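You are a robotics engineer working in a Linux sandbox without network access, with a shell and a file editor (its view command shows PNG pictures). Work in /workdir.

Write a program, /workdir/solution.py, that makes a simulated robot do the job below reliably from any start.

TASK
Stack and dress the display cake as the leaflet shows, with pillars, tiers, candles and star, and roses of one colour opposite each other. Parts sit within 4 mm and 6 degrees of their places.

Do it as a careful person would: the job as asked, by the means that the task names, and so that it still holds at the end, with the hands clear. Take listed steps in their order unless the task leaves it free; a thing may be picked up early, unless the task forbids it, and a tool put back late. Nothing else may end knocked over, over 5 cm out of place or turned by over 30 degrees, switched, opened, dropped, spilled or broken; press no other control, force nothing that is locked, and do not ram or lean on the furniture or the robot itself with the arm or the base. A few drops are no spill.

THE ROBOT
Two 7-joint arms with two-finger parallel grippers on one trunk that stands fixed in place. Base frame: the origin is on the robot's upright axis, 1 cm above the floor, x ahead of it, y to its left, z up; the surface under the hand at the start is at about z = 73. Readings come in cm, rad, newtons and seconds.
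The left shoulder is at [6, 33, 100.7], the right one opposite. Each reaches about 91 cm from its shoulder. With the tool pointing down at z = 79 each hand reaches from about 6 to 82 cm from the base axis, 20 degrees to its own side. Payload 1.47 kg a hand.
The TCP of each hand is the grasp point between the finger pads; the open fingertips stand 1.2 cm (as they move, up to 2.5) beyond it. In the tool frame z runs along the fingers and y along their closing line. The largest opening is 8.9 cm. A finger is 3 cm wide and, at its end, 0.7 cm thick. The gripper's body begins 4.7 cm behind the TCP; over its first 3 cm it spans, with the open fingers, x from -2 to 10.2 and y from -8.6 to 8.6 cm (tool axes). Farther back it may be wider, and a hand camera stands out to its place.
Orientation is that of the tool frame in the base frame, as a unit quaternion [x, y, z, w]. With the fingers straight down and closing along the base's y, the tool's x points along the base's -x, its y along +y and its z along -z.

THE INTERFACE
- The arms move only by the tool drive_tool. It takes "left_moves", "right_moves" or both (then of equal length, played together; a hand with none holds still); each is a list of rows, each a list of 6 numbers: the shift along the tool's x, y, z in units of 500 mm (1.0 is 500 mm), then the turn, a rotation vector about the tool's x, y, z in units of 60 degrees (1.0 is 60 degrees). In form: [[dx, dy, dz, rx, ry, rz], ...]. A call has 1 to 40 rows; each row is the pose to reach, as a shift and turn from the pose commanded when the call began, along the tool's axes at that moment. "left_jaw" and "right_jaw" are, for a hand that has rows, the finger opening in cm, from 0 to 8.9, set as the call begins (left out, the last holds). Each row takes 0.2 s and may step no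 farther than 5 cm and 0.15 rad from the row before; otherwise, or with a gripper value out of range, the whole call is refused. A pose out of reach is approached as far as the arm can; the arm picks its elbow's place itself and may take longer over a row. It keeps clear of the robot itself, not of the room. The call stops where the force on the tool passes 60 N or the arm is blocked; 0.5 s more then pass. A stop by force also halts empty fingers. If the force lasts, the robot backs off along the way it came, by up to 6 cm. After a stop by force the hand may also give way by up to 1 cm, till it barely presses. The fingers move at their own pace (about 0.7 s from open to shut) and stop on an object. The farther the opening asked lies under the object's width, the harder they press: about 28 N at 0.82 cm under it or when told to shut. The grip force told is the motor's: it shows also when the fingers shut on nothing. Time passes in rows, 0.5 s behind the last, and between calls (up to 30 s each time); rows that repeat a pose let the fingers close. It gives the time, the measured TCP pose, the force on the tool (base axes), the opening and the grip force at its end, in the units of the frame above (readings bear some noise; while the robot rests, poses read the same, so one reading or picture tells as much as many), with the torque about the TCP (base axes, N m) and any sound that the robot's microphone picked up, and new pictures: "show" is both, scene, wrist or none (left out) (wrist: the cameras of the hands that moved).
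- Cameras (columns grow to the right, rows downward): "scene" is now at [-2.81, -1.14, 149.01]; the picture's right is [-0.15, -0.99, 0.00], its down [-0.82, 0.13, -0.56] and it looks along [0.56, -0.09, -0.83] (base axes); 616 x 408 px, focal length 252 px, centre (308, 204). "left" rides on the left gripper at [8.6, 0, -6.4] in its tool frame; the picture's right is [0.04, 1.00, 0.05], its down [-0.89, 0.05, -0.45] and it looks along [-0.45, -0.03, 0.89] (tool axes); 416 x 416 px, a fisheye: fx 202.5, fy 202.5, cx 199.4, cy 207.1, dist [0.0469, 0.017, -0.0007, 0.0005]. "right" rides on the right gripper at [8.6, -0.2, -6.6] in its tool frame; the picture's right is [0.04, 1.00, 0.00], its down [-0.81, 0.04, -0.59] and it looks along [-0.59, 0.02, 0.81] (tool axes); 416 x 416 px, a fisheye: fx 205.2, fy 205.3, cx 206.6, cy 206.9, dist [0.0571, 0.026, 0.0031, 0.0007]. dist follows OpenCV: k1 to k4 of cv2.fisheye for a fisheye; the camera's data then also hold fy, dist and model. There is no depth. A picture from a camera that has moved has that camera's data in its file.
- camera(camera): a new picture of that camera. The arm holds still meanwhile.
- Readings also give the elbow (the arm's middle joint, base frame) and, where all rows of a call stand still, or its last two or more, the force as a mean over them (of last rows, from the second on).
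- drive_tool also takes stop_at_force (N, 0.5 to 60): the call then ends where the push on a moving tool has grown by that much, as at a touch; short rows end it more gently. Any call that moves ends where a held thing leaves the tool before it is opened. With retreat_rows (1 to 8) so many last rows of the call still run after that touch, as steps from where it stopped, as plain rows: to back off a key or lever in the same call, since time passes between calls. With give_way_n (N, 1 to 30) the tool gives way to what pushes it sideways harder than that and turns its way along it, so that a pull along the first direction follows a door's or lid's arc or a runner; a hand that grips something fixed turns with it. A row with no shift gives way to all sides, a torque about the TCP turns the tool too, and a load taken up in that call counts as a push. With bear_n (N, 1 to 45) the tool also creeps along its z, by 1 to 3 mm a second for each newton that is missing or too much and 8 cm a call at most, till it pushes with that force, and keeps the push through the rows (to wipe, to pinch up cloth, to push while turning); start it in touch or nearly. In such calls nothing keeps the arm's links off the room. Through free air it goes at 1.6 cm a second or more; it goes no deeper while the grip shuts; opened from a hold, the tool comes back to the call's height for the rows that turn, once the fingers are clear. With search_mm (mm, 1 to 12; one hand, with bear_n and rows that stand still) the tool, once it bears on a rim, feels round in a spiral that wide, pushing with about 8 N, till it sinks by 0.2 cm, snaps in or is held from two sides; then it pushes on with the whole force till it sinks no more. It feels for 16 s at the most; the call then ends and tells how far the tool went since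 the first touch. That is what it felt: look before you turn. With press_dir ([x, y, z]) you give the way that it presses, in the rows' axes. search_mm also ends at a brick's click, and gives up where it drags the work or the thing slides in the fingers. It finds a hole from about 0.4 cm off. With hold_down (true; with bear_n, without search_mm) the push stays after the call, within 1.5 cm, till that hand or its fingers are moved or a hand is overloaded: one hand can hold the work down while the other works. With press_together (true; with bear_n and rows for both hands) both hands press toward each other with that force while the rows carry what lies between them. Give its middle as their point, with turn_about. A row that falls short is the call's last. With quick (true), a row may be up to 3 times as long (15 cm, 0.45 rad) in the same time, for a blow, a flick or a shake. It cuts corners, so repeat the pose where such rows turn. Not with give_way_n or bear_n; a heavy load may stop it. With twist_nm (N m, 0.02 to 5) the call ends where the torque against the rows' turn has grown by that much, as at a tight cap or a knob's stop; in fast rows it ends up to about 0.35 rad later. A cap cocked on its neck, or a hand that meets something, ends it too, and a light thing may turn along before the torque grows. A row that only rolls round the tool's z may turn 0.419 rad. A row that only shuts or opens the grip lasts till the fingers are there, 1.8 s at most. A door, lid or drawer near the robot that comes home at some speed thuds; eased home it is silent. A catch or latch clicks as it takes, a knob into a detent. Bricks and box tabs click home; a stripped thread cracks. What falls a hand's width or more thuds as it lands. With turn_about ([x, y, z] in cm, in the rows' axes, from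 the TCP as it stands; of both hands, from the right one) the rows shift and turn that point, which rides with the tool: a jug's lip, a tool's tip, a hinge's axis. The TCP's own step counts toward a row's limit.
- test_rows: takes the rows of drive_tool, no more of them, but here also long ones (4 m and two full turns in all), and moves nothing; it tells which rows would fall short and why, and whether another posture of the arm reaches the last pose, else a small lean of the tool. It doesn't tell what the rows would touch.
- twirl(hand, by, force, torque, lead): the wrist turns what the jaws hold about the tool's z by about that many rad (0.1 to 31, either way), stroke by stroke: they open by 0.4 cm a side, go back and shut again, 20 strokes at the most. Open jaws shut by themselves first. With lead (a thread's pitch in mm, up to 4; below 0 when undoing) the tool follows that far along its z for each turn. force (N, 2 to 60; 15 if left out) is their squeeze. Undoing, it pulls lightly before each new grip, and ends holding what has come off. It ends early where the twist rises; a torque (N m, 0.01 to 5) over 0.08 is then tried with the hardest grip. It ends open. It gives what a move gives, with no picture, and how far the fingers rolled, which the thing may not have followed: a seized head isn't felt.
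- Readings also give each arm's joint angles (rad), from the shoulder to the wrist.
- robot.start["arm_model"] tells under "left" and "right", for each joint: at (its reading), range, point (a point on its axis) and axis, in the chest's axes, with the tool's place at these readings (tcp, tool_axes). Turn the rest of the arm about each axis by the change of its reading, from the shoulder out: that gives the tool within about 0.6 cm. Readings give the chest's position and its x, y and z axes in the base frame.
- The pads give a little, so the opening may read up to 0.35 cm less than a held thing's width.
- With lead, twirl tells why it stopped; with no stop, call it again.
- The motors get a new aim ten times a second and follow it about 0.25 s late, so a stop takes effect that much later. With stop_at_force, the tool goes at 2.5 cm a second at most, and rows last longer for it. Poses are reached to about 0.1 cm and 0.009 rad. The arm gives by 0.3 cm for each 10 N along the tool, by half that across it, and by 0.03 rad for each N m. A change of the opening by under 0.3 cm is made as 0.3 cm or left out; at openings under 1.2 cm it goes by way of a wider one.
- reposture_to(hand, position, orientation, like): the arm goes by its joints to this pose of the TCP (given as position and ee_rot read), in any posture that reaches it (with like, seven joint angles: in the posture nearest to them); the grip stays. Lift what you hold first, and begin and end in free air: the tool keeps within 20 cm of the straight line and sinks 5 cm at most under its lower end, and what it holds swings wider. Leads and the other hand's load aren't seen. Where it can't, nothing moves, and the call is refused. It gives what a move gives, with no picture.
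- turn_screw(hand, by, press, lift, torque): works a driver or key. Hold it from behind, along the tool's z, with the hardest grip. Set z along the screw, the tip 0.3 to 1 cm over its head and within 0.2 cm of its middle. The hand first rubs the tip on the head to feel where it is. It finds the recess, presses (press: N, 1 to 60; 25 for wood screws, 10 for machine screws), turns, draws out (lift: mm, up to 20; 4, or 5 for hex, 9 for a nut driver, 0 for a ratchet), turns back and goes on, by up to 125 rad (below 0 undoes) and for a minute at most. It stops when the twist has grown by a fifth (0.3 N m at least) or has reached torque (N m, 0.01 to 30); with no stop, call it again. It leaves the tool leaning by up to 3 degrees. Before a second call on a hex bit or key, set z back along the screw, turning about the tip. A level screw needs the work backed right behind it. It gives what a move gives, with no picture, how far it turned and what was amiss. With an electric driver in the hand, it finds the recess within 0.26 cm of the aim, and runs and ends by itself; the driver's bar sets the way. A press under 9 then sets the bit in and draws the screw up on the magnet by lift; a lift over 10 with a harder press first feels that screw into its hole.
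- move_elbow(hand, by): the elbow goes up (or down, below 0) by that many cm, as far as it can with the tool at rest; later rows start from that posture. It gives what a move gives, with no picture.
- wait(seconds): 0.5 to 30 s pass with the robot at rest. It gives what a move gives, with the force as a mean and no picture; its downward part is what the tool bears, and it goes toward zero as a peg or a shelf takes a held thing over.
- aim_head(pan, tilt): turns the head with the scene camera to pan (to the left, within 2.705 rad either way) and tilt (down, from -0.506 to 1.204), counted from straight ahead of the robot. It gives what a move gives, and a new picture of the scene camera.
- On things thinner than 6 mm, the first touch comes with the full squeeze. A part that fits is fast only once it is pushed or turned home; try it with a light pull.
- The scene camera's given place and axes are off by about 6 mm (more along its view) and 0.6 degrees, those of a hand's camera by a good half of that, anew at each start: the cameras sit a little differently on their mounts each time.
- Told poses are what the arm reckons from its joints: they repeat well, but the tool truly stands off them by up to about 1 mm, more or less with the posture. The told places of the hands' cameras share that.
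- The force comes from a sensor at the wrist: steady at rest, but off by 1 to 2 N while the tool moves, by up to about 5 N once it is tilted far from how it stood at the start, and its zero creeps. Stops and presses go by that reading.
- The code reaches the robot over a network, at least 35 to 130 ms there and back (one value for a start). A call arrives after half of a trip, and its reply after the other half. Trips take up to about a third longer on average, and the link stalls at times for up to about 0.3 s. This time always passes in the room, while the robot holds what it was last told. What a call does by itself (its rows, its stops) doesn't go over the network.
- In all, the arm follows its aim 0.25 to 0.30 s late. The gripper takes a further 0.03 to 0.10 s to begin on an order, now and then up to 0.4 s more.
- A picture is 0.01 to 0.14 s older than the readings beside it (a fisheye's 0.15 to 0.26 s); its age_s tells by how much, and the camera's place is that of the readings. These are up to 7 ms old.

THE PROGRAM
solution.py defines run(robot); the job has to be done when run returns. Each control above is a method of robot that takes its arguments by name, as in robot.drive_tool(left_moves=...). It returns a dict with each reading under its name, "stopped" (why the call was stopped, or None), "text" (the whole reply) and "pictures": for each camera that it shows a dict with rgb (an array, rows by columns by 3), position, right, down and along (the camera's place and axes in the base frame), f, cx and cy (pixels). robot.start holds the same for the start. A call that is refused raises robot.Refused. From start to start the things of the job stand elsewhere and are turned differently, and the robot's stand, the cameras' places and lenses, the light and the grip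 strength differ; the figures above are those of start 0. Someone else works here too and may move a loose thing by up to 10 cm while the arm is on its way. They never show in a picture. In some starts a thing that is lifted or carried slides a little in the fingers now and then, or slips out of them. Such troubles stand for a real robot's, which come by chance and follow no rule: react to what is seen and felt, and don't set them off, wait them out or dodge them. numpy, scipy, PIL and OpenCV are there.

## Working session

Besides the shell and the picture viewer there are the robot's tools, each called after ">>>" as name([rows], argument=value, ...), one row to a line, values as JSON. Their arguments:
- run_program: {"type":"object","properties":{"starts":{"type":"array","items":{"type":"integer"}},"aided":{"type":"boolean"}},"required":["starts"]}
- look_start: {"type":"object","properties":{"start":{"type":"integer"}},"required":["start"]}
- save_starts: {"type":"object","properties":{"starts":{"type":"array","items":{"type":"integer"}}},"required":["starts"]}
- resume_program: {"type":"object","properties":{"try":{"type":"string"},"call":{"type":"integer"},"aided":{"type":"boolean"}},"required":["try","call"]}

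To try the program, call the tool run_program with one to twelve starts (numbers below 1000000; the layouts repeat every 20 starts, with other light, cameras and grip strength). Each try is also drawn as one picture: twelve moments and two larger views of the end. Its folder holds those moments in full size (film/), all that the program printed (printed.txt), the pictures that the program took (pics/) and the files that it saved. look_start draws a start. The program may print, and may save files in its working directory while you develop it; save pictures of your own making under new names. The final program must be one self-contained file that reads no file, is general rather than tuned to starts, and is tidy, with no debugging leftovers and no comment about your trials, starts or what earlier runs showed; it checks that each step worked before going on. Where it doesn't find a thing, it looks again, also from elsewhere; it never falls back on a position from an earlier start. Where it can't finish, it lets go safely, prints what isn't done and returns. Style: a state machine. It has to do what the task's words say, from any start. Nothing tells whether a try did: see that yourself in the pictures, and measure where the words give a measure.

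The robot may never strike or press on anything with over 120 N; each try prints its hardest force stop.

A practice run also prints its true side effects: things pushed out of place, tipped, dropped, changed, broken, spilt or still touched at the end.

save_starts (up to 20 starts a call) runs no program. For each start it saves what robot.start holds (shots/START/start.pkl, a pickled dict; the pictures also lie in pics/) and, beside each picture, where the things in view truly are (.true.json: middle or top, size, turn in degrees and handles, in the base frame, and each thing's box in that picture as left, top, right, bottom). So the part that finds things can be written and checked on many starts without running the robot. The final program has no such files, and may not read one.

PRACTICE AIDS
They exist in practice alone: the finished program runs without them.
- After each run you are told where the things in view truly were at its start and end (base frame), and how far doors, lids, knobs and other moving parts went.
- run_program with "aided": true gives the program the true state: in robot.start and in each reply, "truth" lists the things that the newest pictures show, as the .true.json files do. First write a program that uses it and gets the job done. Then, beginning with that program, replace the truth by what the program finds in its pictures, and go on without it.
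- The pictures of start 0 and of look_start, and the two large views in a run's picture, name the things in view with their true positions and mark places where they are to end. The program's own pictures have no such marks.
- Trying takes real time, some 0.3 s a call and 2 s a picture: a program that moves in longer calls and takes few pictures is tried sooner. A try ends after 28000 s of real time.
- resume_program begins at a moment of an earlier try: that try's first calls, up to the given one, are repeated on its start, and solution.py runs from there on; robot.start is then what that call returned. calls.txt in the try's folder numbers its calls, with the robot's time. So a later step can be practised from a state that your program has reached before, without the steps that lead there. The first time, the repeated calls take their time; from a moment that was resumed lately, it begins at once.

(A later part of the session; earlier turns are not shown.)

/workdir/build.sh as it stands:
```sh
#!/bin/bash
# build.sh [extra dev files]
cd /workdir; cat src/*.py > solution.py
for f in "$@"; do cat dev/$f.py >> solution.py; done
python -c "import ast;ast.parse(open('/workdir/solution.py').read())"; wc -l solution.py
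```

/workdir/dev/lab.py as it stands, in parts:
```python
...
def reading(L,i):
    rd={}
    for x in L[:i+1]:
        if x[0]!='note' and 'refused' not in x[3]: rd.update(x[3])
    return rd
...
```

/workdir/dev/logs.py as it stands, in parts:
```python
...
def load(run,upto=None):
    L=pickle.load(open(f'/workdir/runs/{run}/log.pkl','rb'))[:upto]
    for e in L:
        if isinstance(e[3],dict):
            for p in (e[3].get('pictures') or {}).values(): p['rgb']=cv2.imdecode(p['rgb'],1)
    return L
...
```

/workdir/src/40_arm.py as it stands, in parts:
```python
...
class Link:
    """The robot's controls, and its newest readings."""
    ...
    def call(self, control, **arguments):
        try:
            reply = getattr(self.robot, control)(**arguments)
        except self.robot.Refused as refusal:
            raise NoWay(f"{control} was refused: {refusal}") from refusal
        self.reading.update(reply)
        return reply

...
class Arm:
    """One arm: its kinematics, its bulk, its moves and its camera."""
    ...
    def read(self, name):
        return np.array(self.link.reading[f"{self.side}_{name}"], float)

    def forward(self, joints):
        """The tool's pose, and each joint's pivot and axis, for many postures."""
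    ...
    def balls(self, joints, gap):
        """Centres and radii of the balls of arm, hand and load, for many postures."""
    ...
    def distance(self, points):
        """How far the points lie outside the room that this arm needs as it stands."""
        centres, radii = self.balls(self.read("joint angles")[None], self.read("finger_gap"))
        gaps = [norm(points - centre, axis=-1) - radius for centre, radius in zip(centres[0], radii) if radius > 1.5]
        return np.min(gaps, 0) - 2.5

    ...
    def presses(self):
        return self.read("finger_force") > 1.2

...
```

```bash
cd /workdir && cat src/60_job.py
```

```text
# --------------------------------------------------------------------------------------- job

CALIBRATION_AIMS = ((3, 0, 7), (7, 6, 10), (3, 0, 8.5), (7, -6, 10), (-1, 0, 16), (12, 0, 14), (2, 0, 7.5))
TOUCH = 3.5         # N at which a move toward the cake or a part is stopped
PATIENCE = 12       # troubles with one part after which the job is given up
IN_PLACE = 0.3      # how far from its seat a part may be seen and count as home


@dataclass(eq=False)
class Seat:
    """The place of one part on the cake, and the part once it is there."""
    step: int
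    shape: Shape
    under: "Seat"
    local: np.ndarray
    part: Thing = None

    @property
    def pose(self):
        return (self.under.part or self.under).pose @ self.local

    def suits(self, where):
        """Whether a part at this pose is home."""
        error = inv(self.pose) @ where
        return norm(error[:3, 3]) < IN_PLACE and lean(error) < 6


def lay_out(cake, shapes, roses, angle):
    """The seats in the leaflet's order. The star and the first roses line up at the angle on the cake."""
    def in_hole(step, name, under, index):
        centre, _ = under.shape.holes[index]
        return Seat(step, shapes[name], under, shift(*(centre - shapes[name].peg * UP)) @ turn("z", angle))

    bottom = Seat(1, cake.shape, None, None, cake)
    seats = [in_hole(2, roses[(index + angle // 90) % 2], bottom, index) for index in range(4)]
    seats += [in_hole(3, "pillar", bottom, index) for index in range(4, 8)]
    rise = seats[-1].local[2, 3] + shapes["pillar"].deck - shapes["middle tier"].peg
    middle = Seat(4, shapes["middle tier"], bottom, shift(z=rise))
    top = Seat(5, shapes["top tier"], middle, shift(z=middle.shape.deck))
    return seats + [middle, top, *(in_hole(6, "candle", middle, index) for index in range(4)), in_hole(7, "star", top, 0)]


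def probe_offsets(spacing, count=33):
    """Places at which to feel for a hole, as shifts along and across the hand's view; the likeliest first."""
    along, across = grid(span(5, 1), span(3, 1))
    x, y = spacing * (along + across % 2 / 2), spacing * across * np.sqrt(0.75)
    return list(shift(x, y)[np.argsort(np.hypot(x, 1.7 * y), kind="stable")[:count]])


class State(Enum):
    OVERVIEW = auto()
    SURVEY = auto()
    CHOOSE = auto()
    INSPECT = auto()
    SEARCH = auto()
    LOCATE = auto()
    GRASP = auto()
    EXAMINE = auto()
    CARRY = auto()
    AIM = auto()
    INSERT = auto()
    RELEASE = auto()
    VERIFY = auto()
    SET_DOWN = auto()
    RECOVER = auto()
    FINISH = auto()
    DONE = auto()


class Job:
    """The state machine. Each state is a method that does one step and gives the next state."""

    def __init__(self, robot):
        self.link = Link(robot)
        self.arms = [Arm(self.link, side) for side in ("left", "right")]
        self.head = Camera("scene", np.eye(4), np.ones(3))
        self.scene = Scene([arm.pivots[1] for arm in self.arms])
        self.planner = Planner(self.arms, self.scene)
        self.seats = []
        self.troubles = 0               # since the last part went home
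        self.inspected = 2              # the leaflet's step before which the cake was last found in order
        self.last_known = None          # where to begin looking for a lost part
        self.seat = self.part = self.grip = self.spin = self.held_view = self.probes = None

    def run(self):
        state = State.OVERVIEW
        while state is not State.DONE:
            state = self.step(state)

    def step(self, state):
        try:
            return getattr(self, state.name.lower())()
        except Trouble as trouble:
            print(f"{state.name.lower()}: {trouble}")
            self.troubles += 1
            return State.RECOVER if self.troubles < PATIENCE else State.FINISH

    # Helpers of the states.

    def views_of(self, arm, point, aims):
        """Pictures of a point from those viewpoints that the hand can get to."""
        self.planner.park(self.planner.other(arm), point)
        views = []
        for tool in self.planner.viewpoints(arm, point, aims):
            with suppress(NoWay):
                self.planner.travel(arm, tool)
                if not arm.load:
                    arm.set_jaw(WIDE_OPEN)
                views.append(arm.look())
        return views

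    def table_views(self, arm):
        """Pictures of this hand's side of the table; from other places after each trouble."""
        x, y, _ = self.scene.cake.middle
        side, sway = np.sign(arm.pivots[0, 1]), min(self.troubles, 3) * ring(2, 5)[2 * self.troubles % 5]
        spots = [(x + ahead, y - 4 + side * aside, self.scene.level) for ahead, aside in ((12, 26), (-3, 30), (-16, 20))]
        return [view for spot in spots for view in self.views_of(arm, spot + sway, [(1, 0, 20)])]

    def close_views(self, point):
        """Some pictures of a point from unlike sides, and from as near as there is room."""
        views = []
        for distance, arm in itertools.product((10, 18), self.arms[::1 if point[1] > 0 else -1]):
            if len(views) < 3:
                views += self.views_of(arm, point, [(2, 0, distance)] * 4)
        return views

    def lose(self, thing):
        """Strike a thing off the list, so that it is searched for."""
        self.last_known = thing.middle
        self.scene.forget(thing)
        for seat in self.seats:
            if seat.part not in self.scene.things:
                seat.part = None

    def confirm(self, part):
        """Look at the part that is to be taken."""
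        if not self.scene.track(part, [self.arm.look()]):
            self.planner.shunned.append((self.arm, self.arm.pose))
            self.lose(part.carrier if part.carrier and part.carrier.shape.name in HOLDERS.values() else part)
            raise Trouble(f"the {part.shape.name} is no longer where it was")

    def settle(self, part, seat, views):
        """List a part as the views show it at a seat: home, or loose and to be taken anew, or not at all."""
        where, score = seated_pose(part, views, self.scene.things)
        if score > SEEN:
            self.scene.things.append(part)
            if seat.suits(where):
                seat.part = part
            else:
                part.put(where, part.carrier)

    def tool_over_seat(self, height):
        return self.seat.pose @ shift(z=height) @ self.spin @ inv(self.part.local)

    def hover(self):
        return self.tool_over_seat(self.planner.hover_height(self.part, self.seat))

    def free_drop(self):
        """How far over its seat the held part must be let go, lest the fingertips touch the cake."""
        shape = self.part.shape
        tips = np.vstack([hand_balls(shape.width + 0.5)[:4] * (1, side, 1, 1) for side in (-1, 1)])
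        lowest = (apply(inv(self.part.local), tips[:, :3])[:, 2] - tips[:, 3]).min()
        return max(shape.peg + 0.15 - lowest, 0) if shape.drop else 0

    def let_go(self, where, carrier):
        arm, part = self.arm, self.arm.load
        arm.set_jaw(part.shape.width + 1)
        part.put(where, carrier)
        arm.load, arm.way_out = None, arm.pose @ shift(z=-STAND_OFF)
        arm.back_out()

    # The states.

    def overview(self):
        """Find the cake, the leaflet and the wall from afar."""
        for arm in self.arms:
            arm.camera = Camera(arm.side, np.eye(4), np.ones(3))
            arm.tuck_in()
            self.planner.park(arm)
        self.link.call("aim_head", pan=-0.15 + 0.1 * wrapped(self.troubles, 3), tilt=0.92)
        self.scene.outline_room([arm.look() for arm in self.arms] + [self.link.look(self.head)])
        return State.SURVEY

    def survey(self):
        """Calibrate on the cake, list the parts and read the leaflet."""
        scene, views = self.scene, []
        for arm in self.arms:
            views += self.views_of(arm, scene.cake.middle, CALIBRATION_AIMS) + self.table_views(arm)
        scene.measure(views)
        scene.take_stock(views)
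        roses = read_leaflet(scene.leaflet, views, scene.things)
        across = 90 * round((90 - heading(scene.cake.pose)) / 90)
        self.seats = lay_out(scene.cake, scene.shapes, roses, across)
        return State.CHOOSE

    def choose(self):
        """Pick the next seat, and the part, hand and grip for it."""
        if self.scene.missing():
            return State.SEARCH
        self.scene.close_list()
        vacant = [seat for seat in self.seats if seat.part is None]
        step = vacant[0].step if vacant else self.seats[-1].step + 1
        if vacant:
            seats = sorted((seat for seat in vacant if seat.step == step), key=lambda seat: -seat.pose[0, 3])
            loose = self.scene.others(*(seat.part for seat in self.seats))
            self.seat, self.part, self.arm, self.grip = self.planner.choose_errand(seats, loose)
        if step != self.inspected:
            self.inspected = step
            return State.INSPECT
        return State.LOCATE if vacant else State.FINISH

    def inspect(self):
        """Look the cake over: where it stands, and that it still bears all that was put on."""
        scene, arm = self.scene, self.arm
        tiers = [scene.cake] + [seat.part for seat in self.seats if seat.part and seat.shape.soft]
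        views = self.views_of(arm, tiers[-1].middle, [(3, 0, 10)] * 2) if not arm.load else []
        views += self.views_of(arm, tiers[-1].middle, [(2, 0, 18)] * (4 - len(views)))
        scene.follow_cake(views)
        for part in [seat.part for seat in self.seats if seat.part]:
            if part in tiers:
                scene.track(part, views)
            if absent(part, views, scene.others(part)):
                self.lose(part)
                raise Trouble(f"the {part.shape.name} is not in its seat")
        return State.CARRY if arm.load else State.CHOOSE

    def search(self):
        """Look for what is missing: in a seat, standing as at the start, and last fallen over."""
        scene, views = self.scene, []
        near = scene.cake.middle if self.last_known is None else self.last_known
        for arm in self.arms:
            views += self.views_of(arm, near, [(2, 0, 16)] * 2) + self.views_of(arm, scene.cake.middle, [(2, 0, 26)] * 2)
            views += self.table_views(arm)
        scene.follow_cake(views)
        for seat in self.seats:
            if seat.under.part and not seat.part and seat.shape.name in scene.missing():
                part = Thing(seat.shape, seat.local, seat.under.part)
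                if seated_pose(part, views, scene.things)[1] > SEEN:
                    self.settle(part, seat, self.close_views(part.middle))
        scene.take_stock(views)
        for name in [] if set(scene.missing()) & set(HOLDERS.values()) else scene.missing():
            for spot in scene.suspects(name, views, near)[:4]:
                if scene.pick_out(name, spot, self.close_views(spot)):
                    break
        if scene.missing():
            self.troubles += 3
            raise Trouble(f"not found: {', '.join(scene.missing())}")
        return State.CHOOSE

    def locate(self):
        """Bring the hand over the part and see just where that is."""
        arm, tool = self.arm, self.part.pose @ self.grip @ shift(z=-STAND_OFF)
        self.planner.park(self.planner.other(arm), tool[:3, 3])
        arm.set_jaw(min(opening_for(self.part.shape), arm.read("finger_gap")))
        self.planner.travel(arm, tool)
        arm.set_jaw(opening_for(self.part.shape))
        self.confirm(self.part)
        return State.GRASP

    def grasp(self):
        """Go down, centre the fingers on the part, take it and lift it."""
        arm, part, shape = self.arm, self.part, self.part.shape
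        arm.way_out = part.pose @ self.grip @ shift(z=-STAND_OFF)
        arm.glide(arm.way_out)
        if arm.glide(part.pose @ self.grip, 2.5, stop_at_force=2 * TOUCH):
            self.planner.shunned.append((arm, arm.pose))
            raise Trouble(f"the hand met something on its way to the {shape.name}")
        self.confirm(part)
        arm.glide(part.pose @ self.grip, 1.0)
        arm.set_jaw(shape.width - shape.squeeze)
        if not arm.holds(shape):
            self.planner.shunned.append((arm, arm.pose))
            raise Trouble(f"the fingers missed the {shape.name}")
        part.put(part.pose, arm)
        arm.load, arm.way_out = part, shift(z=shape.peg + 1.5) @ arm.pose
        self.held_view, self.probes = arm.look(), probe_offsets(shape.catch)
        arm.back_out()
        if not self.seat:
            return State.SET_DOWN
        return State.EXAMINE if lean(part.pose) > UPRIGHT else State.CARRY

    def examine(self):
        """Turn the part before the other hand's camera, to see how it sits in the fingers."""
        arm, other, part = self.arm, self.planner.other(self.arm), self.part
        watch, tools = self.planner.choose_showing(arm)
        self.planner.park(other)
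        self.planner.travel(arm, tools[0])
        self.planner.travel(other, watch)
        views = []
        for tool in tools:
            with suppress(NoWay):
                self.planner.travel(arm, tool)
                views.append(arm.cover(other.look()))
                views[-1].told = inv(arm.pose) @ views[-1].told
        self.planner.park(other)
        local, score = shown_pose(part, views)
        if score < SEEN or not arm.holds(part.shape):
            raise Trouble(f"the {part.shape.name} is not to be seen in the fingers")
        if norm((local - part.local)[:3, 3]) > 0.25:
            self.probes = probe_offsets(part.shape.catch, len(self.probes))
        part.local = local
        return State.CARRY

    def carry(self):
        """Bring the part over its seat."""
        self.spin = self.planner.choose_spin(self.arm, self.seat)
        self.planner.park(self.planner.other(self.arm), self.hover()[:3, 3])
        self.planner.travel(self.arm, self.hover())
        return State.AIM

    def aim(self):
        """See just where the seat is, and whether the part has slid in the fingers."""
        arm, part, base = self.arm, self.part, self.seat.under.part
        view = arm.look()
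        if not arm.holds(part.shape):
            raise Trouble(f"the {part.shape.name} has left the fingers")
        known = base.local
        if not self.scene.track(base, [view]):
            self.inspected = None
            raise Trouble(f"the {base.shape.name} is no longer where it was")
        if (part.shape.soft or unit(view.eye - base.middle)[2] < 0.5) and norm(base.local - known) < 0.6:
            base.local = known          # a view past a tier, or a grazing one, cannot tell finer
        before, self.held_view = self.held_view, view
        if not unmoved(part, before, view):
            self.troubles += 1
            return State.EXAMINE
        if not part.shape.soft:
            part.put(trimmed_pose(part, view, self.scene.others(part)), arm)
        return State.INSERT

    def insert(self):
        """Lower the part into its seat by touch; where it meets the rim, try a little beside."""
        arm, part, shape = self.arm, self.part, self.part.shape
        drop = self.free_drop()
        if drop > shape.peg - shape.entry:
            return State.SET_DOWN
        offset = pad_frame(part) @ self.probes.pop(0) @ inv(pad_frame(part))
        arm.way_out = offset @ self.hover()
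        arm.glide(arm.way_out, 3.0)
        legs = (shape.peg + 0.35, 1.5), (shape.peg - 0.5, 0.3), (drop + 0.2, 1.0), (drop, 0.3)
        for height, speed in legs:
            if arm.glide(offset @ self.tool_over_seat(max(height, drop)), speed, stop_at_force=TOUCH):
                break
        depth = shape.peg - (inv(self.seat.pose) @ part.pose)[2, 3]
        if depth > min(shape.entry, shape.peg - drop - 0.2) or not arm.holds(shape):
            return State.RELEASE
        arm.back_out()
        if not self.probes:
            raise Trouble(f"the {shape.name} does not go in")
        return State.EXAMINE if depth < -0.3 or len(self.probes) % 10 == 0 else State.AIM

    def release(self):
        self.seat.part = self.part
        self.let_go(self.seat.pose, self.seat.under.part)
        return State.VERIFY

    def verify(self):
        """See that the part has gone home; in doubt, look from more sides."""
        part, seat = self.part, self.seat
        where, score = seated_pose(part, [self.arm.look()], self.scene.others(part))
        if score < SEEN or not seat.suits(where):
            views = self.close_views(part.middle)
            self.lose(part)
            self.settle(part, seat, views)
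        if seat.part is None:
            raise Trouble(f"the {part.shape.name} has not gone home")
        self.troubles, self.planner.shunned = 0, []
        return State.CHOOSE

    def set_down(self):
        """Lay the part on the table, to be taken anew."""
        arm = self.arm
        tool = self.planner.choose_rest(arm)
        self.planner.park(self.planner.other(arm), tool[:3, 3])
        self.planner.travel(arm, shift(z=2 * HOVER) @ tool)
        arm.glide(tool, 1.0, stop_at_force=TOUCH)
        self.let_go(self.part.pose, None)
        self.lose(self.part)
        raise Trouble(f"the {self.part.shape.name} had to be set down")

    def recover(self):
        """Get the hand clear after a trouble, and go on from what it holds."""
        arm = self.arm
        if not self.seats:
            return State.OVERVIEW
        if arm.load and not arm.holds(arm.load.shape):
            self.lose(arm.load)
            arm.load = None
        if arm.way_out is not None and not arm.load:
            arm.set_jaw(max(self.part.shape.width + 1, arm.read("finger_gap")))
        arm.back_out()
        if not arm.load:
            return State.CHOOSE
        ready = self.seat and all(seat.part for seat in self.seats if seat.step < self.seat.step)
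        if not ready or not self.probes or self.troubles % 4 == 0:
            return State.SET_DOWN
        return State.CARRY if self.inspected else State.INSPECT

    def finish(self):
        """Let go of anything still held, take the hands clear and tell what is not done."""
        with suppress(Trouble):
            self.recover()
        with suppress(Trouble):
            if self.arm.load:
                self.set_down()
        for arm in self.arms:
            with suppress(Trouble):
                self.planner.park(arm)
        vacant = [seat.shape.name for seat in self.seats if seat.part is None] if self.seats else ["the whole job"]
        print("Not done: " + ", ".join(vacant) if vacant else "The cake is stacked and dressed.")
        return State.DONE


def run(robot):
    Job(robot).run()
```

```bash
cd /workdir && ./build.sh harness job_run && cat dev/lab.py dev/tt.py dev/ov.py dev/sc.py dev/tr.py; ls runs
```

```text
1979 solution.py
import glob, sys, time
import logs
exec(''.join(open(f).read() for f in sorted(glob.glob('/workdir/src/*.py'))))
exec(open('/workdir/dev/harness.py').read())
np.set_printoptions(precision=2,suppress=True,linewidth=170)
def get(run,upto=1000):
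    L=logs.load(run,upto); cams={c:Camera(c,np.eye(4),np.ones(3)) for c in('scene','left','right')}; V=[]
    for e in L:
        if e[0]=='note' and e[2]=='cams':
            for c,(m,g) in e[3]['v'].items(): cams[c].mount,cams[c].gains=m,g
    for i,tag,c,p,rd,tr in logs.shots(L):
        v=View(p,cams[c]); v.i,v.tag,v.rd,v.truth=i,tag,rd,tr
        v.tools={h:pose(rd[h+'_position'],Rotation.from_quat(rd[h+'_ee_rot']).as_matrix()) for h in('left','right')}
        if c!='scene':
            v.tool=v.tools[c]
            for hull in hand_hulls(rd[c+'_finger_gap']): v.cover(apply(v.tool,hull))
        V.append(v)
    return L,V,cams
def truths(V):
    th={}
    for v in V:
        for t in v.truth or []:
            if t['name'] in NAMES: th[(t['name'],round(t['centre'][0]/2),round(t['centre'][1]/2))]=t
    return list(th.values())
def tpose(t): return shift(*t['centre'][:2],t['foot_top_z'][0])@turn('z',t['yaw'])
def overlay(v,items,size=400,blockers=(),crop=True,gam=0.7,mask=False):
    uv=[v.project(apply(P,Outline(sh,P,v,[b for b in blockers if norm(b.pose-P)>1e-6]).points)) for sh,P in items]; uv=np.vstack(uv) if uv else np.zeros((0,2))
    if crop and len(uv): m=(uv.max(0)+uv.min(0))/2; w=(uv.max(0)-uv.min(0)).max()*.68+8
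    else: m=np.array(v.rgb.shape[1::-1])/2; w=208
    k=size/2/w*(1 if v.fisheye is None else -1)
    src=v.rgb*v.camera.gains
    if mask: src=src+(1-v.usable[...,None])*np.array([0,0,.25])
    im=cv2.warpAffine(src[...,::-1].astype(np.float32),np.array([[k,0,size/2-k*m[0]],[0,k,size/2-k*m[1]]]),(size,size),flags=cv2.INTER_CUBIC)
    im=(255*im.clip(0,1)**gam).astype(np.uint8)
    for p in size/2+k*(uv-m):
        x,y=np.round(p).astype(int)
        if 0<=x<size and 0<=y<size: im[y:y+2,x:x+2]=(0,255,0)
    cv2.putText(im,f'{v.i} {v.tag}',(3,12),0,0.4,(0,255,255),1)
    return im
SURV=['007_start0']+[f'008_start{i}' for i in range(1,13)]+[f'009_start{i}' for i in range(13,18)]+['007_start18','009_start19']
def surveyed(run):
    import pickle
    S={**pickle.load(open('scenes0.pkl','rb')),**pickle.load(open('scenes1.pkl','rb'))}
    L,V,cams=get(run); sc,c2=S[run]
    for h in cams: cams[h].mount,cams[h].gains=c2[h].mount,c2[h].gains
    return sc,V
def state_at(L,i,after=True):
    rng=range(i,len(L)) if after else range(i,-1,-1)
    return next(L[j][3] for j in rng if L[j][0]=='note' and L[j][2]=='state')
_SH={}
def things_of(st):
    k=st['scale']
    if k not in _SH: _SH[k]={n:Shape(n,k) for n in KINDS}
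    T=[Thing(_SH[k][n],P) for n,P,c in st['things']]
    return T,(T[st['part']] if st['part'] is not None else None)
def reading(L,i):
    rd={}
    for x in L[:i+1]:
        if x[0]!='note' and 'refused' not in x[3]: rd.update(x[3])
    return rd
_surveyed=surveyed
def surveyed(run):
    sc,V=_surveyed(run); sc.table=Thing(Solid((200,200,0,-100,0)),shift(z=sc.__dict__['level']))
    sc.shapes={n:Shape(n,sc.cake.shape.scale) for n in KINDS}
    for t in sc.things: t.shape=sc.shapes[t.shape.name]
    sc.haunts,sc.area=[],None; sc.close_list()
    return sc,V
"tt.py run regex : estimate vs truth for the current part at each picture"
from lab import *
import re
for run in sys.argv[1].split(','):
    L,V,cams=get(run); print('==',run)
    for v in V:
        if re.search(sys.argv[2],f'{v.i} {v.tag}'):
            st=state_at(L,v.i); T,p=things_of(st)
            if p is None: continue
            c=(p.pose@shift(z=p.shape.height/2))[:3,3]
            ts=[t for t in v.truth if NAMES.get(t['name'])==p.shape.name]
            cake=[t for t in v.truth if t['name']=='bottom cake tier']
            if ts:
                t=min(ts,key=lambda t:norm(np.array(t['centre'])-c))
                print(v.i,v.tag,st['arm'][0],'est',c,'lean',lean(p.pose).round(1),'yaw',heading(p.pose).round(1),'| true',t['centre'],t['tilt'],t['yaw'],'| cake est',T[0].pose[:2,3],heading(T[0].pose).round(1),cake and (cake[0]['centre'][:2],cake[0]['yaw']))
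"ov.py run[,run] regex cols size [margin]: overlays of the current part"
from lab import *
import re
ims=[]
for run in sys.argv[1].split(','):
    L,V,cams=get(run)
    for v in V:
        if re.search(sys.argv[2],f'{v.i} {v.tag} {v.camera.name}'):
            st=state_at(L,v.i); T,p=things_of(st)
            if p is None: st=state_at(L,v.i,False); T,p=things_of(st)
            elif st['things'][st['part']][2]:
                j=max(j for j in range(v.i,[k for k,e in enumerate(L) if e[3] is st][0]) if L[j][0]!='note'); rd={}
                for e in L[:j+1]:
                    if e[0]!='note': rd.update(e[3])
                h=st['arm']; p.local=v.tools[h]@inv(pose(rd[h+'_position'],Rotation.from_quat(rd[h+'_ee_rot']).as_matrix()))@p.local
            ims.append(overlay(v,[(p.shape,p.pose)],int(sys.argv[4]),T,crop=len(sys.argv)<6))
logs.sheet(ims,int(sys.argv[3]))
"sc.py cols size run:i,i [run:..]: overlay of things near + scores"
from lab import *
ims=[]
for spec in sys.argv[3:]:
    run,idx=spec.split(':'); L,V,cams=get(run); print(run,{h:cams[h].gains for h in('left','right')})
    for tok in idx.split(','):
        i=int(tok.rstrip('b')); v=[x for x in V if x.i<=i][-1]; st=state_at(L,v.i,False); T,p=things_of(st)
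        if tok.endswith('b'):
            S=st['seat'][:3,3]; p=max([t for t in T if t is not p and 'tier' in t.shape.name and t.pose[2,3]<S[2]-.5 and norm((t.middle-S)[:2])<9],key=lambda t:t.pose[2,3])
        O=[t for t in T if t is not p]; P,s=located(p.shape,p.pose,[v],O,0.5); print(' ',v.i,v.tag,v.camera.name,round(s,2),(P-p.pose)[:3,3])
        ims.append(overlay(v,[(p.shape,P)],int(sys.argv[2]),O,gam=1))
logs.sheet(ims,int(sys.argv[1]))
"tr.py run from to : compact trace"
from lab import *
L=logs.load(sys.argv[1]); a,b=int(sys.argv[2]),int(sys.argv[3]); pat=sys.argv[4] if len(sys.argv)>4 else ''
import re
for i,(n,tag,kw,r) in enumerate(L):
    if not a<=i<=b or not re.search(pat,tag): continue
    if n=='note':
        if kw=='state' and r['part'] is not None and r['state'] in('AIM','CROSS_CHECK','INSERT','VERIFY','GRASP','LOCATE','PRESS'):
            P=r['things'][r['part']][1]; print(i,r['state'],'->',r['next'],'part',P[:3,3],'lean',lean(P).round(1),'vs seat',(P-r['seat'])[:3,3])
        continue
    if 'refused' in r: print(i,tag,n,'REFUSED',r['refused'][:150]); continue
    if n=='camera': continue
    h=kw.get('hand') or ('left' if 'left_moves' in kw else 'right')
    print(i,tag[:14],n[:5],h[0],round(r['clock']),np.array(r[h+'_position']),'F',np.array(r.get(h+'_mean force') or r[h+'_contact_force']).round(1),'g',r[h+'_finger_gap'],r[h+'_finger_force'],(r['stopped'] or '')[:60])
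002_start1
003_start0
004_start0
005_start0
006_start0
007_start0
007_start18
008_start1
008_start10
008_start11
008_start12
008_start2
008_start3
008_start4
008_start5
008_start6
008_start7
008_start8
008_start9
009_start13
009_start14
009_start15
009_start16
009_start17
009_start19
010_start11
010_start16
010_start3
011_start1
011_start2
011_start3
011_start4
011_start5
011_start7
012_start1
012_start2
012_start3
012_start4
012_start5
012_start6
013_start1
013_start16
013_start3
013_start6
013_start7
014_start16
015_start20
015_start25
015_start28
015_start29
015_start30
015_start31
015_start32
015_start33
015_start34
015_start35
```

>>> run_program(starts=[28,35], aided=true)

```text
start 28: the program ran to its end; ended at 1404 s after 653 calls; force stops 0; side effects: none; picture: runs/016_start28/film.png
truly, at the start (base frame, cm): bottom cake tier middle [57.2, -8.9, 78.0], turned -100.0 degrees; cake pillar middle [59.5, 17.9, 79.7], turned 5.0 degrees; cake pillar middle [65.2, 20.8, 79.7], turned 179.0 degrees; cake pillar middle [62.4, 12.2, 79.7], turned 22.0 degrees; cake pillar middle [68.1, 15.1, 79.7], turned 126.0 degrees; red sugar rose middle [67.9, -24.1, 76.0], turned -52.0 degrees; yellow sugar rose middle [42.9, 5.5, 76.0], turned -9.0 degrees; red sugar rose middle [47.5, -41.6, 76.0], turned -113.0 degrees; yellow sugar rose middle [43.1, -13.0, 76.0], turned -20.0 degrees; middle cake tier middle [45.5, 19.7, 78.6], turned -73.0 degrees; top cake tier middle [38.4, -23.3, 76.5], turned -162.0 degrees; cake candle middle [53.0, -24.4, 79.4], turned 20.0 degrees; cake candle middle [53.0, -29.7, 79.4], turned 133.0 degrees; cake candle middle [59.3, -24.3, 79.4], turned 91.0 degrees; cake candle middle [59.5, -35.0, 79.4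], turned -79.0 degrees; star topper middle [59.4, -29.6, 79.4], turned -14.0 degrees
truly, at the end (base frame, cm): bottom cake tier middle [57.2, -8.9, 78.0], turned -100.0 degrees; cake pillar middle [59.7, -12.7, 82.9], turned -8.0 degrees; cake pillar middle [60.9, -6.3, 82.9], turned 117.0 degrees; cake pillar middle [53.4, -11.6, 82.9], turned 23.0 degrees; cake pillar middle [54.6, -5.3, 82.9], turned 112.0 degrees; red sugar rose middle [64.1, -10.1, 82.0], turned 54.0 degrees; yellow sugar rose middle [58.4, -2.0, 82.0], turned -41.0 degrees; red sugar rose middle [50.3, -7.7, 82.0], turned -51.0 degrees; yellow sugar rose middle [56.0, -15.9, 82.0], turned -28.0 degrees; middle cake tier middle [57.9, -8.6, 91.0], turned -112.0 degrees; top cake tier middle [38.4, -23.3, 76.5], turned -162.0 degrees; cake candle middle [53.0, -24.4, 79.4], turned 20.0 degrees; cake candle middle [53.0, -29.7, 79.4], turned 133.0 degrees; cake candle middle [59.3, -24.3, 79.4], turned 91.0 degrees; cake candle middle [59.5, -35.0, 79.4], turned -79.0 degrees; star topper middle [59.4, -29.6, 79.4], turned -14.0 degrees
examine: the left arm took another posture
  @ 93 95; examine: the right arm took another posture
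  @ 132 134; examine: the left arm took another posture
  @ 173 176; examine: the left arm took another posture
  @ 213 215; examine: the right arm took another posture
  @ 267 269; miss 284 pil; alarm 287 pil; examine: the right arm took another posture
  @ 287 289; exam 291 [0. 0. 0.]; miss 305 pil; examine: the right arm took another posture
  @ 336 338; examine: the right arm took another posture
  @ 377 379; examine: the right arm took another posture
  @ 417 419; examine: the left arm took another posture
  @ 477 481; alarm 490 mid; examine: the left arm took another posture
  @ 490 493; exam 495 [0. 0. 0.]; alarm 503 mid; examine: the left arm took another posture
  @ 503 506; exam 508 [0. 0. 0.]; settle 537 middle tier False; verify: the middle tier has not gone home
  @ 522 537; settle 600 middle tier False; search: not found: middle tier
  @ 540 655; settle 717 middle tier False; search: not found: middle tier
Not done: middle tier, top tier, candle, candle, candle, candle, star

start 35: the program ran to its end; ended at 836 s after 433 calls; force stops 0; side effects: none; picture: runs/016_start35/film.png
truly, at the start (base frame, cm): bottom cake tier middle [41.4, -11.7, 78.4], turned -83.0 degrees; cake pillar middle [47.9, 12.7, 79.8], turned 74.0 degrees; cake pillar middle [52.6, 9.4, 79.8], turned 129.0 degrees; cake pillar middle [44.6, 7.9, 79.8], turned 113.0 degrees; cake pillar middle [49.4, 4.6, 79.8], turned 179.0 degrees; red sugar rose middle [23.9, -26.2, 76.6], turned -123.0 degrees; yellow sugar rose middle [57.4, -30.4, 76.6], turned 120.0 degrees; red sugar rose middle [62.7, -29.8, 76.6], turned -14.0 degrees; yellow sugar rose middle [43.0, -45.9, 76.6], turned 92.0 degrees; middle cake tier middle [32.2, 12.3, 78.9], turned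 -89.0 degrees; top cake tier middle [25.8, -15.1, 77.0], turned 76.0 degrees; cake candle middle [44.5, -28.7, 79.6], turned -60.0 degrees; cake candle middle [44.3, -33.5, 79.6], turned 169.0 degrees; cake candle middle [50.3, -28.9, 79.6], turned 16.0 degrees; cake candle middle [49.9, -38.5, 79.6], turned -7.0 degrees; star topper middle [50.1, -33.7, 79.7], turned -20.0 degrees
truly, at the end (base frame, cm): bottom cake tier middle [41.4, -11.7, 78.4], turned -83.0 degrees; cake pillar middle [47.9, 12.7, 79.8], turned 74.0 degrees; cake pillar middle [52.6, 9.4, 79.8], turned 128.0 degrees; cake pillar middle [44.6, 7.9, 79.8], turned 113.0 degrees; cake pillar middle [49.3, 4.6, 79.8], turned 178.0 degrees; red sugar rose middle [26.1, -30.3, 76.6], turned 85.0 degrees; yellow sugar rose middle [57.4, -30.4, 76.6], turned 120.0 degrees; red sugar rose middle [28.5, -26.0, 75.9], turned 54.0 degrees; yellow sugar rose middle [43.0, -45.9, 76.6], turned 92.0 degrees; middle cake tier middle [32.2, 12.3, 78.9], turned -89.0 degrees; top cake tier middle [25.8, -15.1, 77.0], turned 76.0 degrees; cake candle middle [44.5, -28.7, 79.6], turned -60.0 degrees; cake candle middle [44.3, -33.5, 79.6], turned 169.0 degrees; cake candle middle [50.3, -28.9, 79.6], turned 16.0 degrees; cake candle middle [49.9, -38.5, 79.6], turned -7.0 degrees; star topper middle [50.1, -33.7, 79.7], turned -20.0 degrees
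examine: the left arm took another posture
  @ 98 101; alarm 109 red; examine: the left arm took another posture
  @ 109 111; exam 113 [0. 0. 0.]; alarm 120 red; examine: the left arm took another posture
  @ 120 122; exam 124 [0. 0. 0.]; settle 156 red rose False; verify: the red rose has not gone home
  @ 140 156; examine: reposture_to was refused: it found no way there; nothing moved
  @ 227 235; carry: reposture_to was refused: it found no way there; nothing moved
  @ 237 244; set_down: the red rose had to be set down
  @ 246 257; set_down: the red rose had to be set down
  @ 354 361; locate: the red rose is no longer where it was
  @ 413 419; grasp: the red rose is no longer where it was
Not done: red rose, yellow rose, red rose, yellow rose, pillar, pillar, pillar, pillar, middle tier, top tier, candle, candle, candle, candle, star
```

```bash
cd /workdir/dev && cat > t37.py <<'E'
from lab import *
for run,a,b in (('016_start28',88,100),('016_start28',130,136),('016_start35',225,246)):
    L=logs.load(run); print(run)
    for i in range(a,b):
        n,tag,kw,r=L[i]
        if n=='reposture_to':
            h=kw['hand']; print(i,tag,h,np.array(kw['position']),'like',np.array(kw['like']),'got',np.array(r[h+'_joint angles']) if 'refused' not in r else r['refused'][:40])
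print(np.array(L[0][3]['arm_model']['left']['range']).T)
E
python t37.py; cat logs.py
```

```text
016_start28
93 examine red rose right [ 44.   -20.   116.13] like [-0.25 -0.24  0.48  1.7   0.11  1.65 -2.65] got [-0.21 -0.24  0.44  1.7   0.1   1.65 -2.65]
94 examine red rose left [ 42.19 -13.24 104.53] like [ 0.64  0.44 -0.04  2.26 -0.76 -1.25  0.31] got [ 2.6  -1.43 -1.51  2.48  0.03 -0.63 -1.45]
97 carry red rose left [ 29.99  35.99 107.7 ] like [-0.12 -0.81 -0.    2.38 -0.    1.57  2.49] got [-0.13 -0.81  0.01  2.38  0.    1.57  2.5 ]
98 carry red rose right [ 64.07 -10.12  87.37] like [ 0.38  0.61 -0.    1.46 -0.    1.07 -2.5 ] got [ 0.37  0.61  0.    1.46 -0.01  1.07 -2.51]
016_start28
132 examine yellow rose left [ 44.    13.   116.13] like [ 0.48 -0.12 -0.    1.61 -0.    1.65 -2.66] got [ 0.47 -0.11  0.02  1.6   0.    1.66 -2.65]
133 examine yellow rose right [ 40.5    6.94 104.53] like [-0.25  0.42  1.    2.64 -0.34 -1.21 -0.25] got [-1.27 -1.14  1.62  2.52 -0.25 -1.64  1.2 ]
016_start35
227 examine red rose right [ 30.01 -29.99 107.71] like [-0.25 -0.84  0.22  2.38  0.17  1.59  2.52] got it found no way there; nothing moved
228 examine red rose right [ 31.78 -28.49 124.35] like [-0.27 -0.54  0.24  1.69  0.13  1.98  2.58] got [-0.28 -0.55  0.24  1.69  0.13  1.99  2.57]
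229 examine red rose right [ 30.01 -29.99 107.71] like [-0.25 -0.84  0.22  2.38  0.17  1.59  2.52] got it found no way there; nothing moved
230 examine red rose right [ 31.37 -28.88 116.57] like [-0.26 -0.69  0.23  2.03  0.15  1.79  2.55] got [-0.27 -0.69  0.24  2.03  0.15  1.79  2.54]
231 examine red rose right [ 30.01 -29.99 107.71] like [-0.25 -0.84  0.22  2.38  0.17  1.59  2.52] got it found no way there; nothing moved
232 examine red rose right [ 30.83 -29.41 112.28] like [-0.26 -0.77  0.23  2.21  0.16  1.69  2.53] got [-0.27 -0.77  0.24  2.2   0.16  1.69  2.53]
233 examine red rose right [ 30.01 -29.99 107.71] like [-0.25 -0.84  0.22  2.38  0.17  1.59  2.52] got it found no way there; nothing moved
234 examine red rose right [ 30.47 -29.71 110.04] like [-0.26 -0.81  0.23  2.29  0.16  1.64  2.53] got it found no way there; nothing moved
237 carry red rose right [ 30.01 -29.99 107.71] like [-0.25 -0.84  0.22  2.38  0.17  1.59  2.52] got it found no way there; nothing moved
238 carry red rose right [ 30.47 -29.71 110.04] like [-0.26 -0.81  0.23  2.29  0.16  1.64  2.53] got it found no way there; nothing moved
239 carry red rose right [ 30.68 -29.59 111.19] like [-0.27 -0.79  0.23  2.25  0.16  1.67  2.53] got it found no way there; nothing moved
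240 carry red rose right [ 30.77 -29.52 111.76] like [-0.27 -0.78  0.24  2.23  0.16  1.68  2.53] got [-0.29 -0.78  0.25  2.22  0.17  1.69  2.52]
241 carry red rose right [ 30.68 -29.59 111.19] like [-0.27 -0.79  0.23  2.25  0.16  1.67  2.53] got it found no way there; nothing moved
242 carry red rose right [ 30.7  -29.55 111.46] like [-0.28 -0.78  0.24  2.24  0.16  1.68  2.52] got [-0.29 -0.78  0.25  2.23  0.17  1.68  2.52]
243 carry red rose right [ 30.68 -29.59 111.19] like [-0.27 -0.79  0.23  2.25  0.16  1.67  2.53] got it found no way there; nothing moved
[[-3.05 -2.02 -3.05 -0.05 -3.05 -1.66 -3.05]
 [ 3.05  2.06  3.05  3.16  3.05  3.11  3.05]]
import pickle, cv2, numpy as np, glob, re, sys
def load(run,upto=None):
    L=pickle.load(open(f'/workdir/runs/{run}/log.pkl','rb'))[:upto]
    for e in L:
        if isinstance(e[3],dict):
            for p in (e[3].get('pictures') or {}).values(): p['rgb']=cv2.imdecode(p['rgb'],1)
    return L
def shots(L):
    "list of (index, tag, camera, picture, reading, truth)"
    rd={}; out=[]
    for i,(name,tag,kw,r) in enumerate(L):
        if name=='note' or 'refused' in r: continue
        rd={**rd,**r}
        for c,p in (r.get('pictures') or {}).items(): out.append((i,tag,c,p,rd,r.get('truth')))
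    return out
def sheet(ims,cols,out='/workdir/pics/m.png'):
    H=max(i.shape[0] for i in ims);W=max(i.shape[1] for i in ims)
    ims=[cv2.copyMakeBorder(i,0,H-i.shape[0],0,W-i.shape[1],0) for i in ims]
    while len(ims)%cols: ims.append(ims[0]*0)
    cv2.imwrite(out,np.vstack([np.hstack(ims[i:i+cols]) for i in range(0,len(ims),cols)]))
if __name__=='__main__':
    ims=[]
    for run in sys.argv[1].split(','):
      for i,tag,c,p,rd,tr in shots(load(run)):
        if re.search(sys.argv[2],f'{i} {tag} {c}'):
            im=p['rgb'][...,::-1]
            im=im[::-1,::-1] if c!='scene' else im[:,100:516]
            if len(sys.argv)>5:
                x0,y0,x1,y1=map(int,sys.argv[5].split(',')); im=im[y0:y1,x0:x1]
            sc=float(sys.argv[4]); im=cv2.resize(im,None,fx=sc,fy=sc,interpolation=cv2.INTER_CUBIC if sc>=1 else cv2.INTER_AREA); cv2.putText(im,f'{i} {tag} {c[0]}',(3,14),0,0.45,(0,255,0),1); ims.append(im)
    sheet(ims,int(sys.argv[3]))
```

```bash
cd /workdir/dev && cat fake.py | head -30; cat > x_wrist.py <<'E'


def run(robot):
    link = Link(robot)
    arm, other = Arm(link, "left"), Arm(link, "right")
    def go(j):
        j = np.array(j, float)
        T = arm.forward(j[None])[0][0]
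        try:
            link.call("reposture_to", hand="left", position=T[:3, 3].tolist(), orientation=Rotation.from_matrix(T[:3, :3]).as_quat().tolist(), like=j.tolist())
        except NoWay:
            return 'R'
        e = np.abs(arm.read("joint angles") - j).max()
        return '.' if e < 0.08 else '~' if e < 0.5 else 'X'
    base = [0.9, -0.3, 0, 1.3]
    go(base + [0, 1.0, 0])
    for q5 in (0, 1.2):
      for q6 in (-0.4, -0.7, -1.0, -1.25, -1.5, 1.8, 2.1, 2.4, 2.7):
        row = ''
        for q7 in (-2.9, -2.3, -1.6, -1.2, -0.8, -0.4, 0, 0.4, 0.8, 1.2, 1.6, 2.3, 2.9):
            r = go(base + [q5, q6, q7])
            if r == 'R':
                go(base + [q5, 0.5, arm.read("joint angles")[6]]); go(base + [q5, 0.5, q7]); r = go(base + [q5, q6, q7])
            row += r
            if r != '.':
                go(base + [q5, 0.5, q7])
        print(q5, q6, row)
E
cd .. && cat src/00_head.py src/10_camera.py src/20_shapes.py src/40_arm.py dev/x_wrist.py > solution.py
```

```text
import numpy as np, pickle
from scipy.spatial.transform import Rotation as Rot
import kin, cam
class Fake:
    class Refused(Exception): pass
    def __init__(s,st,truth):
        s.start=dict(st); s.start['truth']=truth; s.state=dict(st); s.state.pop('pictures'); s.ch={h:kin.Chain(st,h) for h in('left','right')}; s.n=0; s.width={}; s.miny=0; s.verbose=False
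    def setq(s,h,q):
        tp,tR,P,A=s.ch[h].fk(q); s.state[h+'_joint angles']=list(np.ravel(q)); s.state[h+'_position']=list(tp[0]); s.state[h+'_ee_rot']=list(Rot.from_matrix(tR[0]).as_quat()); s.state[h+'_elbow']=P[0,3]
        if h=='right': s.miny=min(s.miny,P[0,3,1])
    def reply(s): s.n+=1; return {**s.state,'stopped':None,'text':''}
    def reposture_to(s,hand,position,orientation,like):
        for q in np.linspace(s.state[hand+'_joint angles'],like,12): s.setq(hand,q)
        if s.verbose: print('  swing',hand,np.round(position,1),np.round(like,2))
        return s.reply()
    def drive_tool(s,**kw):
        for h in('left','right'):
            if h+'_moves' in kw:
                q=np.array([s.state[h+'_joint angles']]); tp,tR,_,_=s.ch[h].fk(q)
                for r in kw[h+'_moves']:
                    r=np.array(r); p=tp+tR[0]@r[:3]*50; R=tR@Rot.from_rotvec(r[3:]*np.pi/3).as_matrix()
                    for _ in range(2): q=q+s.ch[h].step(q,p,R)
                s.setq(h,q)
                if h+'_jaw' in kw:
                    w=s.width.get(h,0); j=kw[h+'_jaw']; s.state[h+'_finger_gap']=max(j,w); s.state[h+'_finger_force']=20 if j<w else 0.1
        return s.reply()
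    def camera(s,camera): return {'stopped':None,'pictures':{camera:s.start['pictures'][camera]}}
    def aim_head(s,**k): return {**s.reply(),'pictures':{'scene':s.start['pictures']['scene']}}
    def wait(s,**k): return s.reply()
```

>>> run_program(starts=[28], aided=true)

```text
start 28: the program ran to its end; ended at 510 s after 283 calls; force stops 0; side effects: none; picture: runs/017_start28/film.png
truly, at the start (base frame, cm): bottom cake tier middle [57.2, -8.9, 78.0], turned -100.0 degrees; cake pillar middle [59.5, 17.9, 79.7], turned 5.0 degrees; cake pillar middle [65.2, 20.8, 79.7], turned 179.0 degrees; cake pillar middle [62.4, 12.2, 79.7], turned 22.0 degrees; cake pillar middle [68.1, 15.1, 79.7], turned 126.0 degrees; red sugar rose middle [67.9, -24.1, 76.0], turned -52.0 degrees; yellow sugar rose middle [42.9, 5.5, 76.0], turned -9.0 degrees; red sugar rose middle [47.5, -41.6, 76.0], turned -113.0 degrees; yellow sugar rose middle [43.1, -13.0, 76.0], turned -20.0 degrees; middle cake tier middle [45.5, 19.7, 78.6], turned -73.0 degrees; top cake tier middle [38.4, -23.3, 76.5], turned -162.0 degrees; cake candle middle [53.0, -24.4, 79.4], turned 20.0 degrees; cake candle middle [53.0, -29.7, 79.4], turned 133.0 degrees; cake candle middle [59.3, -24.3, 79.4], turned 91.0 degrees; cake candle middle [59.5, -35.0, 79.4], turned -79.0 degrees; star topper middle [59.4, -29.6, 79.4], turned -14.0 degrees
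truly, at the end (base frame, cm): bottom cake tier middle [57.2, -8.9, 78.0], turned -100.0 degrees; cake pillar middle [59.5, 17.9, 79.7], turned 5.0 degrees; cake pillar middle [65.2, 20.8, 79.7], turned 179.0 degrees; cake pillar middle [62.4, 12.2, 79.7], turned 22.0 degrees; cake pillar middle [68.1, 15.1, 79.7], turned 126.0 degrees; red sugar rose middle [67.9, -24.1, 76.0], turned -52.0 degrees; yellow sugar rose middle [42.9, 5.5, 76.0], turned -9.0 degrees; red sugar rose middle [47.5, -41.6, 76.0], turned -113.0 degrees; yellow sugar rose middle [43.1, -13.0, 76.0], turned -20.0 degrees; middle cake tier middle [45.5, 19.7, 78.6], turned -73.0 degrees; top cake tier middle [38.4, -23.3, 76.5], turned -162.0 degrees; cake candle middle [53.0, -24.4, 79.4], turned 20.0 degrees; cake candle middle [53.0, -29.7, 79.4], turned 133.0 degrees; cake candle middle [59.3, -24.3, 79.4], turned 91.0 degrees; cake candle middle [59.5, -35.0, 79.4], turned -79.0 degrees; star topper middle [59.4, -29.6, 79.4], turned -14.0 degrees
0 -0.4 ~............
0 -0.7 .............
0 -1.0 ~............
0 -1.25 ~...~........
0 -1.5 .............
0 1.8 ...........~.
0 2.1 ...........~.
0 2.4 .............
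0 2.7 ............~
1.2 -0.4 ~~..~........
1.2 -0.7 ~............
1.2 -1.0 ~............
1.2 -1.25 .............
1.2 -1.5 .............
1.2 1.8 .............
1.2 2.1 R....RR.....R
1.2 2.4 R..RR..R.....
1.2 2.7 ....R........
```

```bash
cd /workdir && ./build.sh harness job_run && cd dev && cat > t37.py <<'E'
from lab import *
import glob,os
rows=[]
for run in sorted(os.path.basename(p) for p in glob.glob('/workdir/runs/01[356]*')):
    import pickle
    L=pickle.load(open(f'/workdir/runs/{run}/log.pkl','rb'))
    class R: start=L[0][3]
    link=Link(R); arms={h:Arm(link,h) for h in('left','right')}
    for i,(n,tag,kw,r) in enumerate(L):
        if n=='note': continue
        if n=='reposture_to':
            h=kw['hand']; a=arms[h]; o=arms['left' if h=='right' else 'right']; j0=a.read('joint angles'); j1=np.array(kw['like'])
            path=np.linspace(j0,j1,15); T=a.forward(path)[0]; p=T[:,:3,3]
            sink=min(p[0,2],p[-1,2])-p[:,2].min(); dev=norm(p-np.linspace(p[0],p[-1],15),axis=1).max()
            c,rad=a.balls(path,a.read('finger_gap')); clear=(o.distance(c)-rad).min()
            res='R' if 'refused' in r else 'X' if np.abs(np.array(r[h+'_joint angles'])-j1).max()>.5 else '.'
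            err=0 if res=='R' else np.abs(np.array(r[h+'_joint angles'])-j1).max()
            rows.append((res,run,i,sink,dev,clear,np.abs(j1-j0).max(),a.presses(),err))
        if 'refused' not in r: link.reading.update(r)
ok=np.array([r[3:] for r in rows if r[0]=='.'],float); print(len(ok),'ok: max sink',ok[:,0].max(),'max dev',ok[:,1].max(),'clear',np.sort(ok[:,2])[:12],'err',np.sort(ok[:,5])[-8:])
for r in rows:
    if r[0]=='X' or r[0]=='R' and not r[7]: print(r[0],r[1],r[2],np.array(r[3:],float))
print('refused with load',sum(r[0]=='R' and r[7] for r in rows),'min turn',sorted(r[6] for r in rows if r[0]=='R' and r[7])[:10])
E
python t37.py
```

```text
1979 solution.py
3999 ok: max sink 18.63269151099584 max dev 24.151855324725442 clear [-2.92 -2.82 -2.57 -2.12 -1.96 -1.8   1.9   1.92  1.96  2.21  2.22  2.22] err [0.26 0.26 0.26 0.27 0.3  0.34 0.38 0.39]
R 015_start29 356 [ 0.   16.73 24.46  1.62  0.    0.  ]
X 015_start30 2 [ 0.    2.57 31.58  4.98  0.    4.07]
R 015_start35 266 [ 0.    2.19 13.86  4.52  0.    0.  ]
R 015_start35 268 [ 0.    0.57 13.85  2.27  0.    0.  ]
R 015_start35 270 [ 0.    0.15 13.99  1.14  0.    0.  ]
R 015_start35 271 [ 0.    0.04 13.99  0.57  0.    0.  ]
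R 015_start35 273 [ 0.    0.01 14.53  0.29  0.    0.  ]
R 015_start35 296 [0.   1.14 8.03 4.15 0.   0.  ]
R 015_start35 298 [0.   0.4  8.01 2.05 0.   0.  ]
R 015_start35 299 [0.   0.08 8.43 1.03 0.   0.  ]
R 015_start35 301 [0.   0.02 8.43 0.5  0.   0.  ]
R 015_start35 303 [0.   0.01 8.43 0.24 0.   0.  ]
R 015_start35 331 [ 7.71 18.5  19.08  2.16  0.    0.  ]
R 015_start35 333 [ 0.    5.29 19.08  1.09  0.    0.  ]
R 015_start35 335 [ 0.    1.45 19.04  0.54  0.    0.  ]
R 015_start35 337 [ 0.    0.39 19.04  0.26  0.    0.  ]
R 015_start35 339 [ 0.    0.1  19.09  0.13  0.    0.  ]
R 015_start35 447 [ 0.    2.2  14.02  4.54  0.    0.  ]
R 015_start35 449 [ 0.    0.58 14.01  2.29  0.    0.  ]
R 015_start35 451 [ 0.    0.16 14.28  1.16  0.    0.  ]
R 015_start35 452 [ 0.    0.04 14.28  0.58  0.    0.  ]
R 015_start35 454 [ 0.    0.01 14.82  0.3   0.    0.  ]
R 015_start35 477 [ 2.93  9.69 16.02  5.12  0.    0.  ]
R 015_start35 479 [ 0.24  2.56 16.03  2.56  0.    0.  ]
R 015_start35 481 [ 0.    0.81 16.07  1.3   0.    0.  ]
R 015_start35 482 [ 0.    0.2  16.07  0.65  0.    0.  ]
R 015_start35 484 [ 0.    0.12 16.45  0.34  0.    0.  ]
X 016_start28 94 [ 0.   25.31  7.15  2.82  0.    1.96]
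X 016_start28 133 [ 9.15 21.23  5.79  2.8   0.    1.56]
X 016_start28 175 [ 0.   25.37  7.04  2.82  0.    1.97]
X 016_start28 214 [ 0.   25.33  6.97  2.82  0.    1.97]
X 016_start28 268 [ 9.15 21.2   6.19  2.8   0.    1.57]
X 016_start28 288 [ 9.15 21.21  6.16  2.8   0.    1.58]
X 016_start28 337 [ 9.19 21.19  6.15  2.8   0.    1.57]
X 016_start28 378 [ 9.15 21.19  6.21  2.8   0.    1.57]
X 016_start28 418 [ 9.11 21.21  6.18  2.8   0.    1.58]
X 016_start28 480 [ 0.17 24.83 11.52  2.98  0.    1.68]
X 016_start28 492 [ 0.16 24.92 11.54  2.97  0.    1.69]
X 016_start28 505 [ 0.18 24.89 11.5   2.98  0.    1.69]
X 016_start35 100 [ 0.   25.35  7.2   2.81  0.    1.96]
X 016_start35 110 [ 0.   25.24  7.34  2.81  0.    1.96]
X 016_start35 121 [ 0.   25.28  7.3   2.81  0.    1.96]
R 016_start35 227 [ 0.    3.51 -5.5   1.38  0.    0.  ]
R 016_start35 229 [ 0.    0.79 -5.48  0.69  0.    0.  ]
R 016_start35 231 [ 0.    0.18 -5.47  0.35  0.    0.  ]
R 016_start35 233 [ 0.    0.04 -5.47  0.18  0.    0.  ]
R 016_start35 234 [ 0.    0.01 -4.03  0.09  0.    0.  ]
R 016_start35 237 [ 0.    0.04 -5.47  0.18  0.    0.  ]
R 016_start35 238 [ 0.    0.01 -4.03  0.09  0.    0.  ]
R 016_start35 239 [ 0.    0.   -3.07  0.04  0.    0.  ]
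R 016_start35 241 [ 0.    0.   -3.14  0.02  0.    0.  ]
R 016_start35 243 [ 0.    0.   -3.07  0.02  0.    0.  ]
refused with load 12 min turn [np.float64(0.741553921243078), np.float64(1.482553921243078), np.float64(1.9496279832162402), np.float64(2.4781325187194483), np.float64(2.4832650374388967), np.float64(2.5620332647030426), np.float64(2.965107842486156), np.float64(3.7592301940639548), np.float64(3.9256279832162404), np.float64(4.956265037438897)]
```

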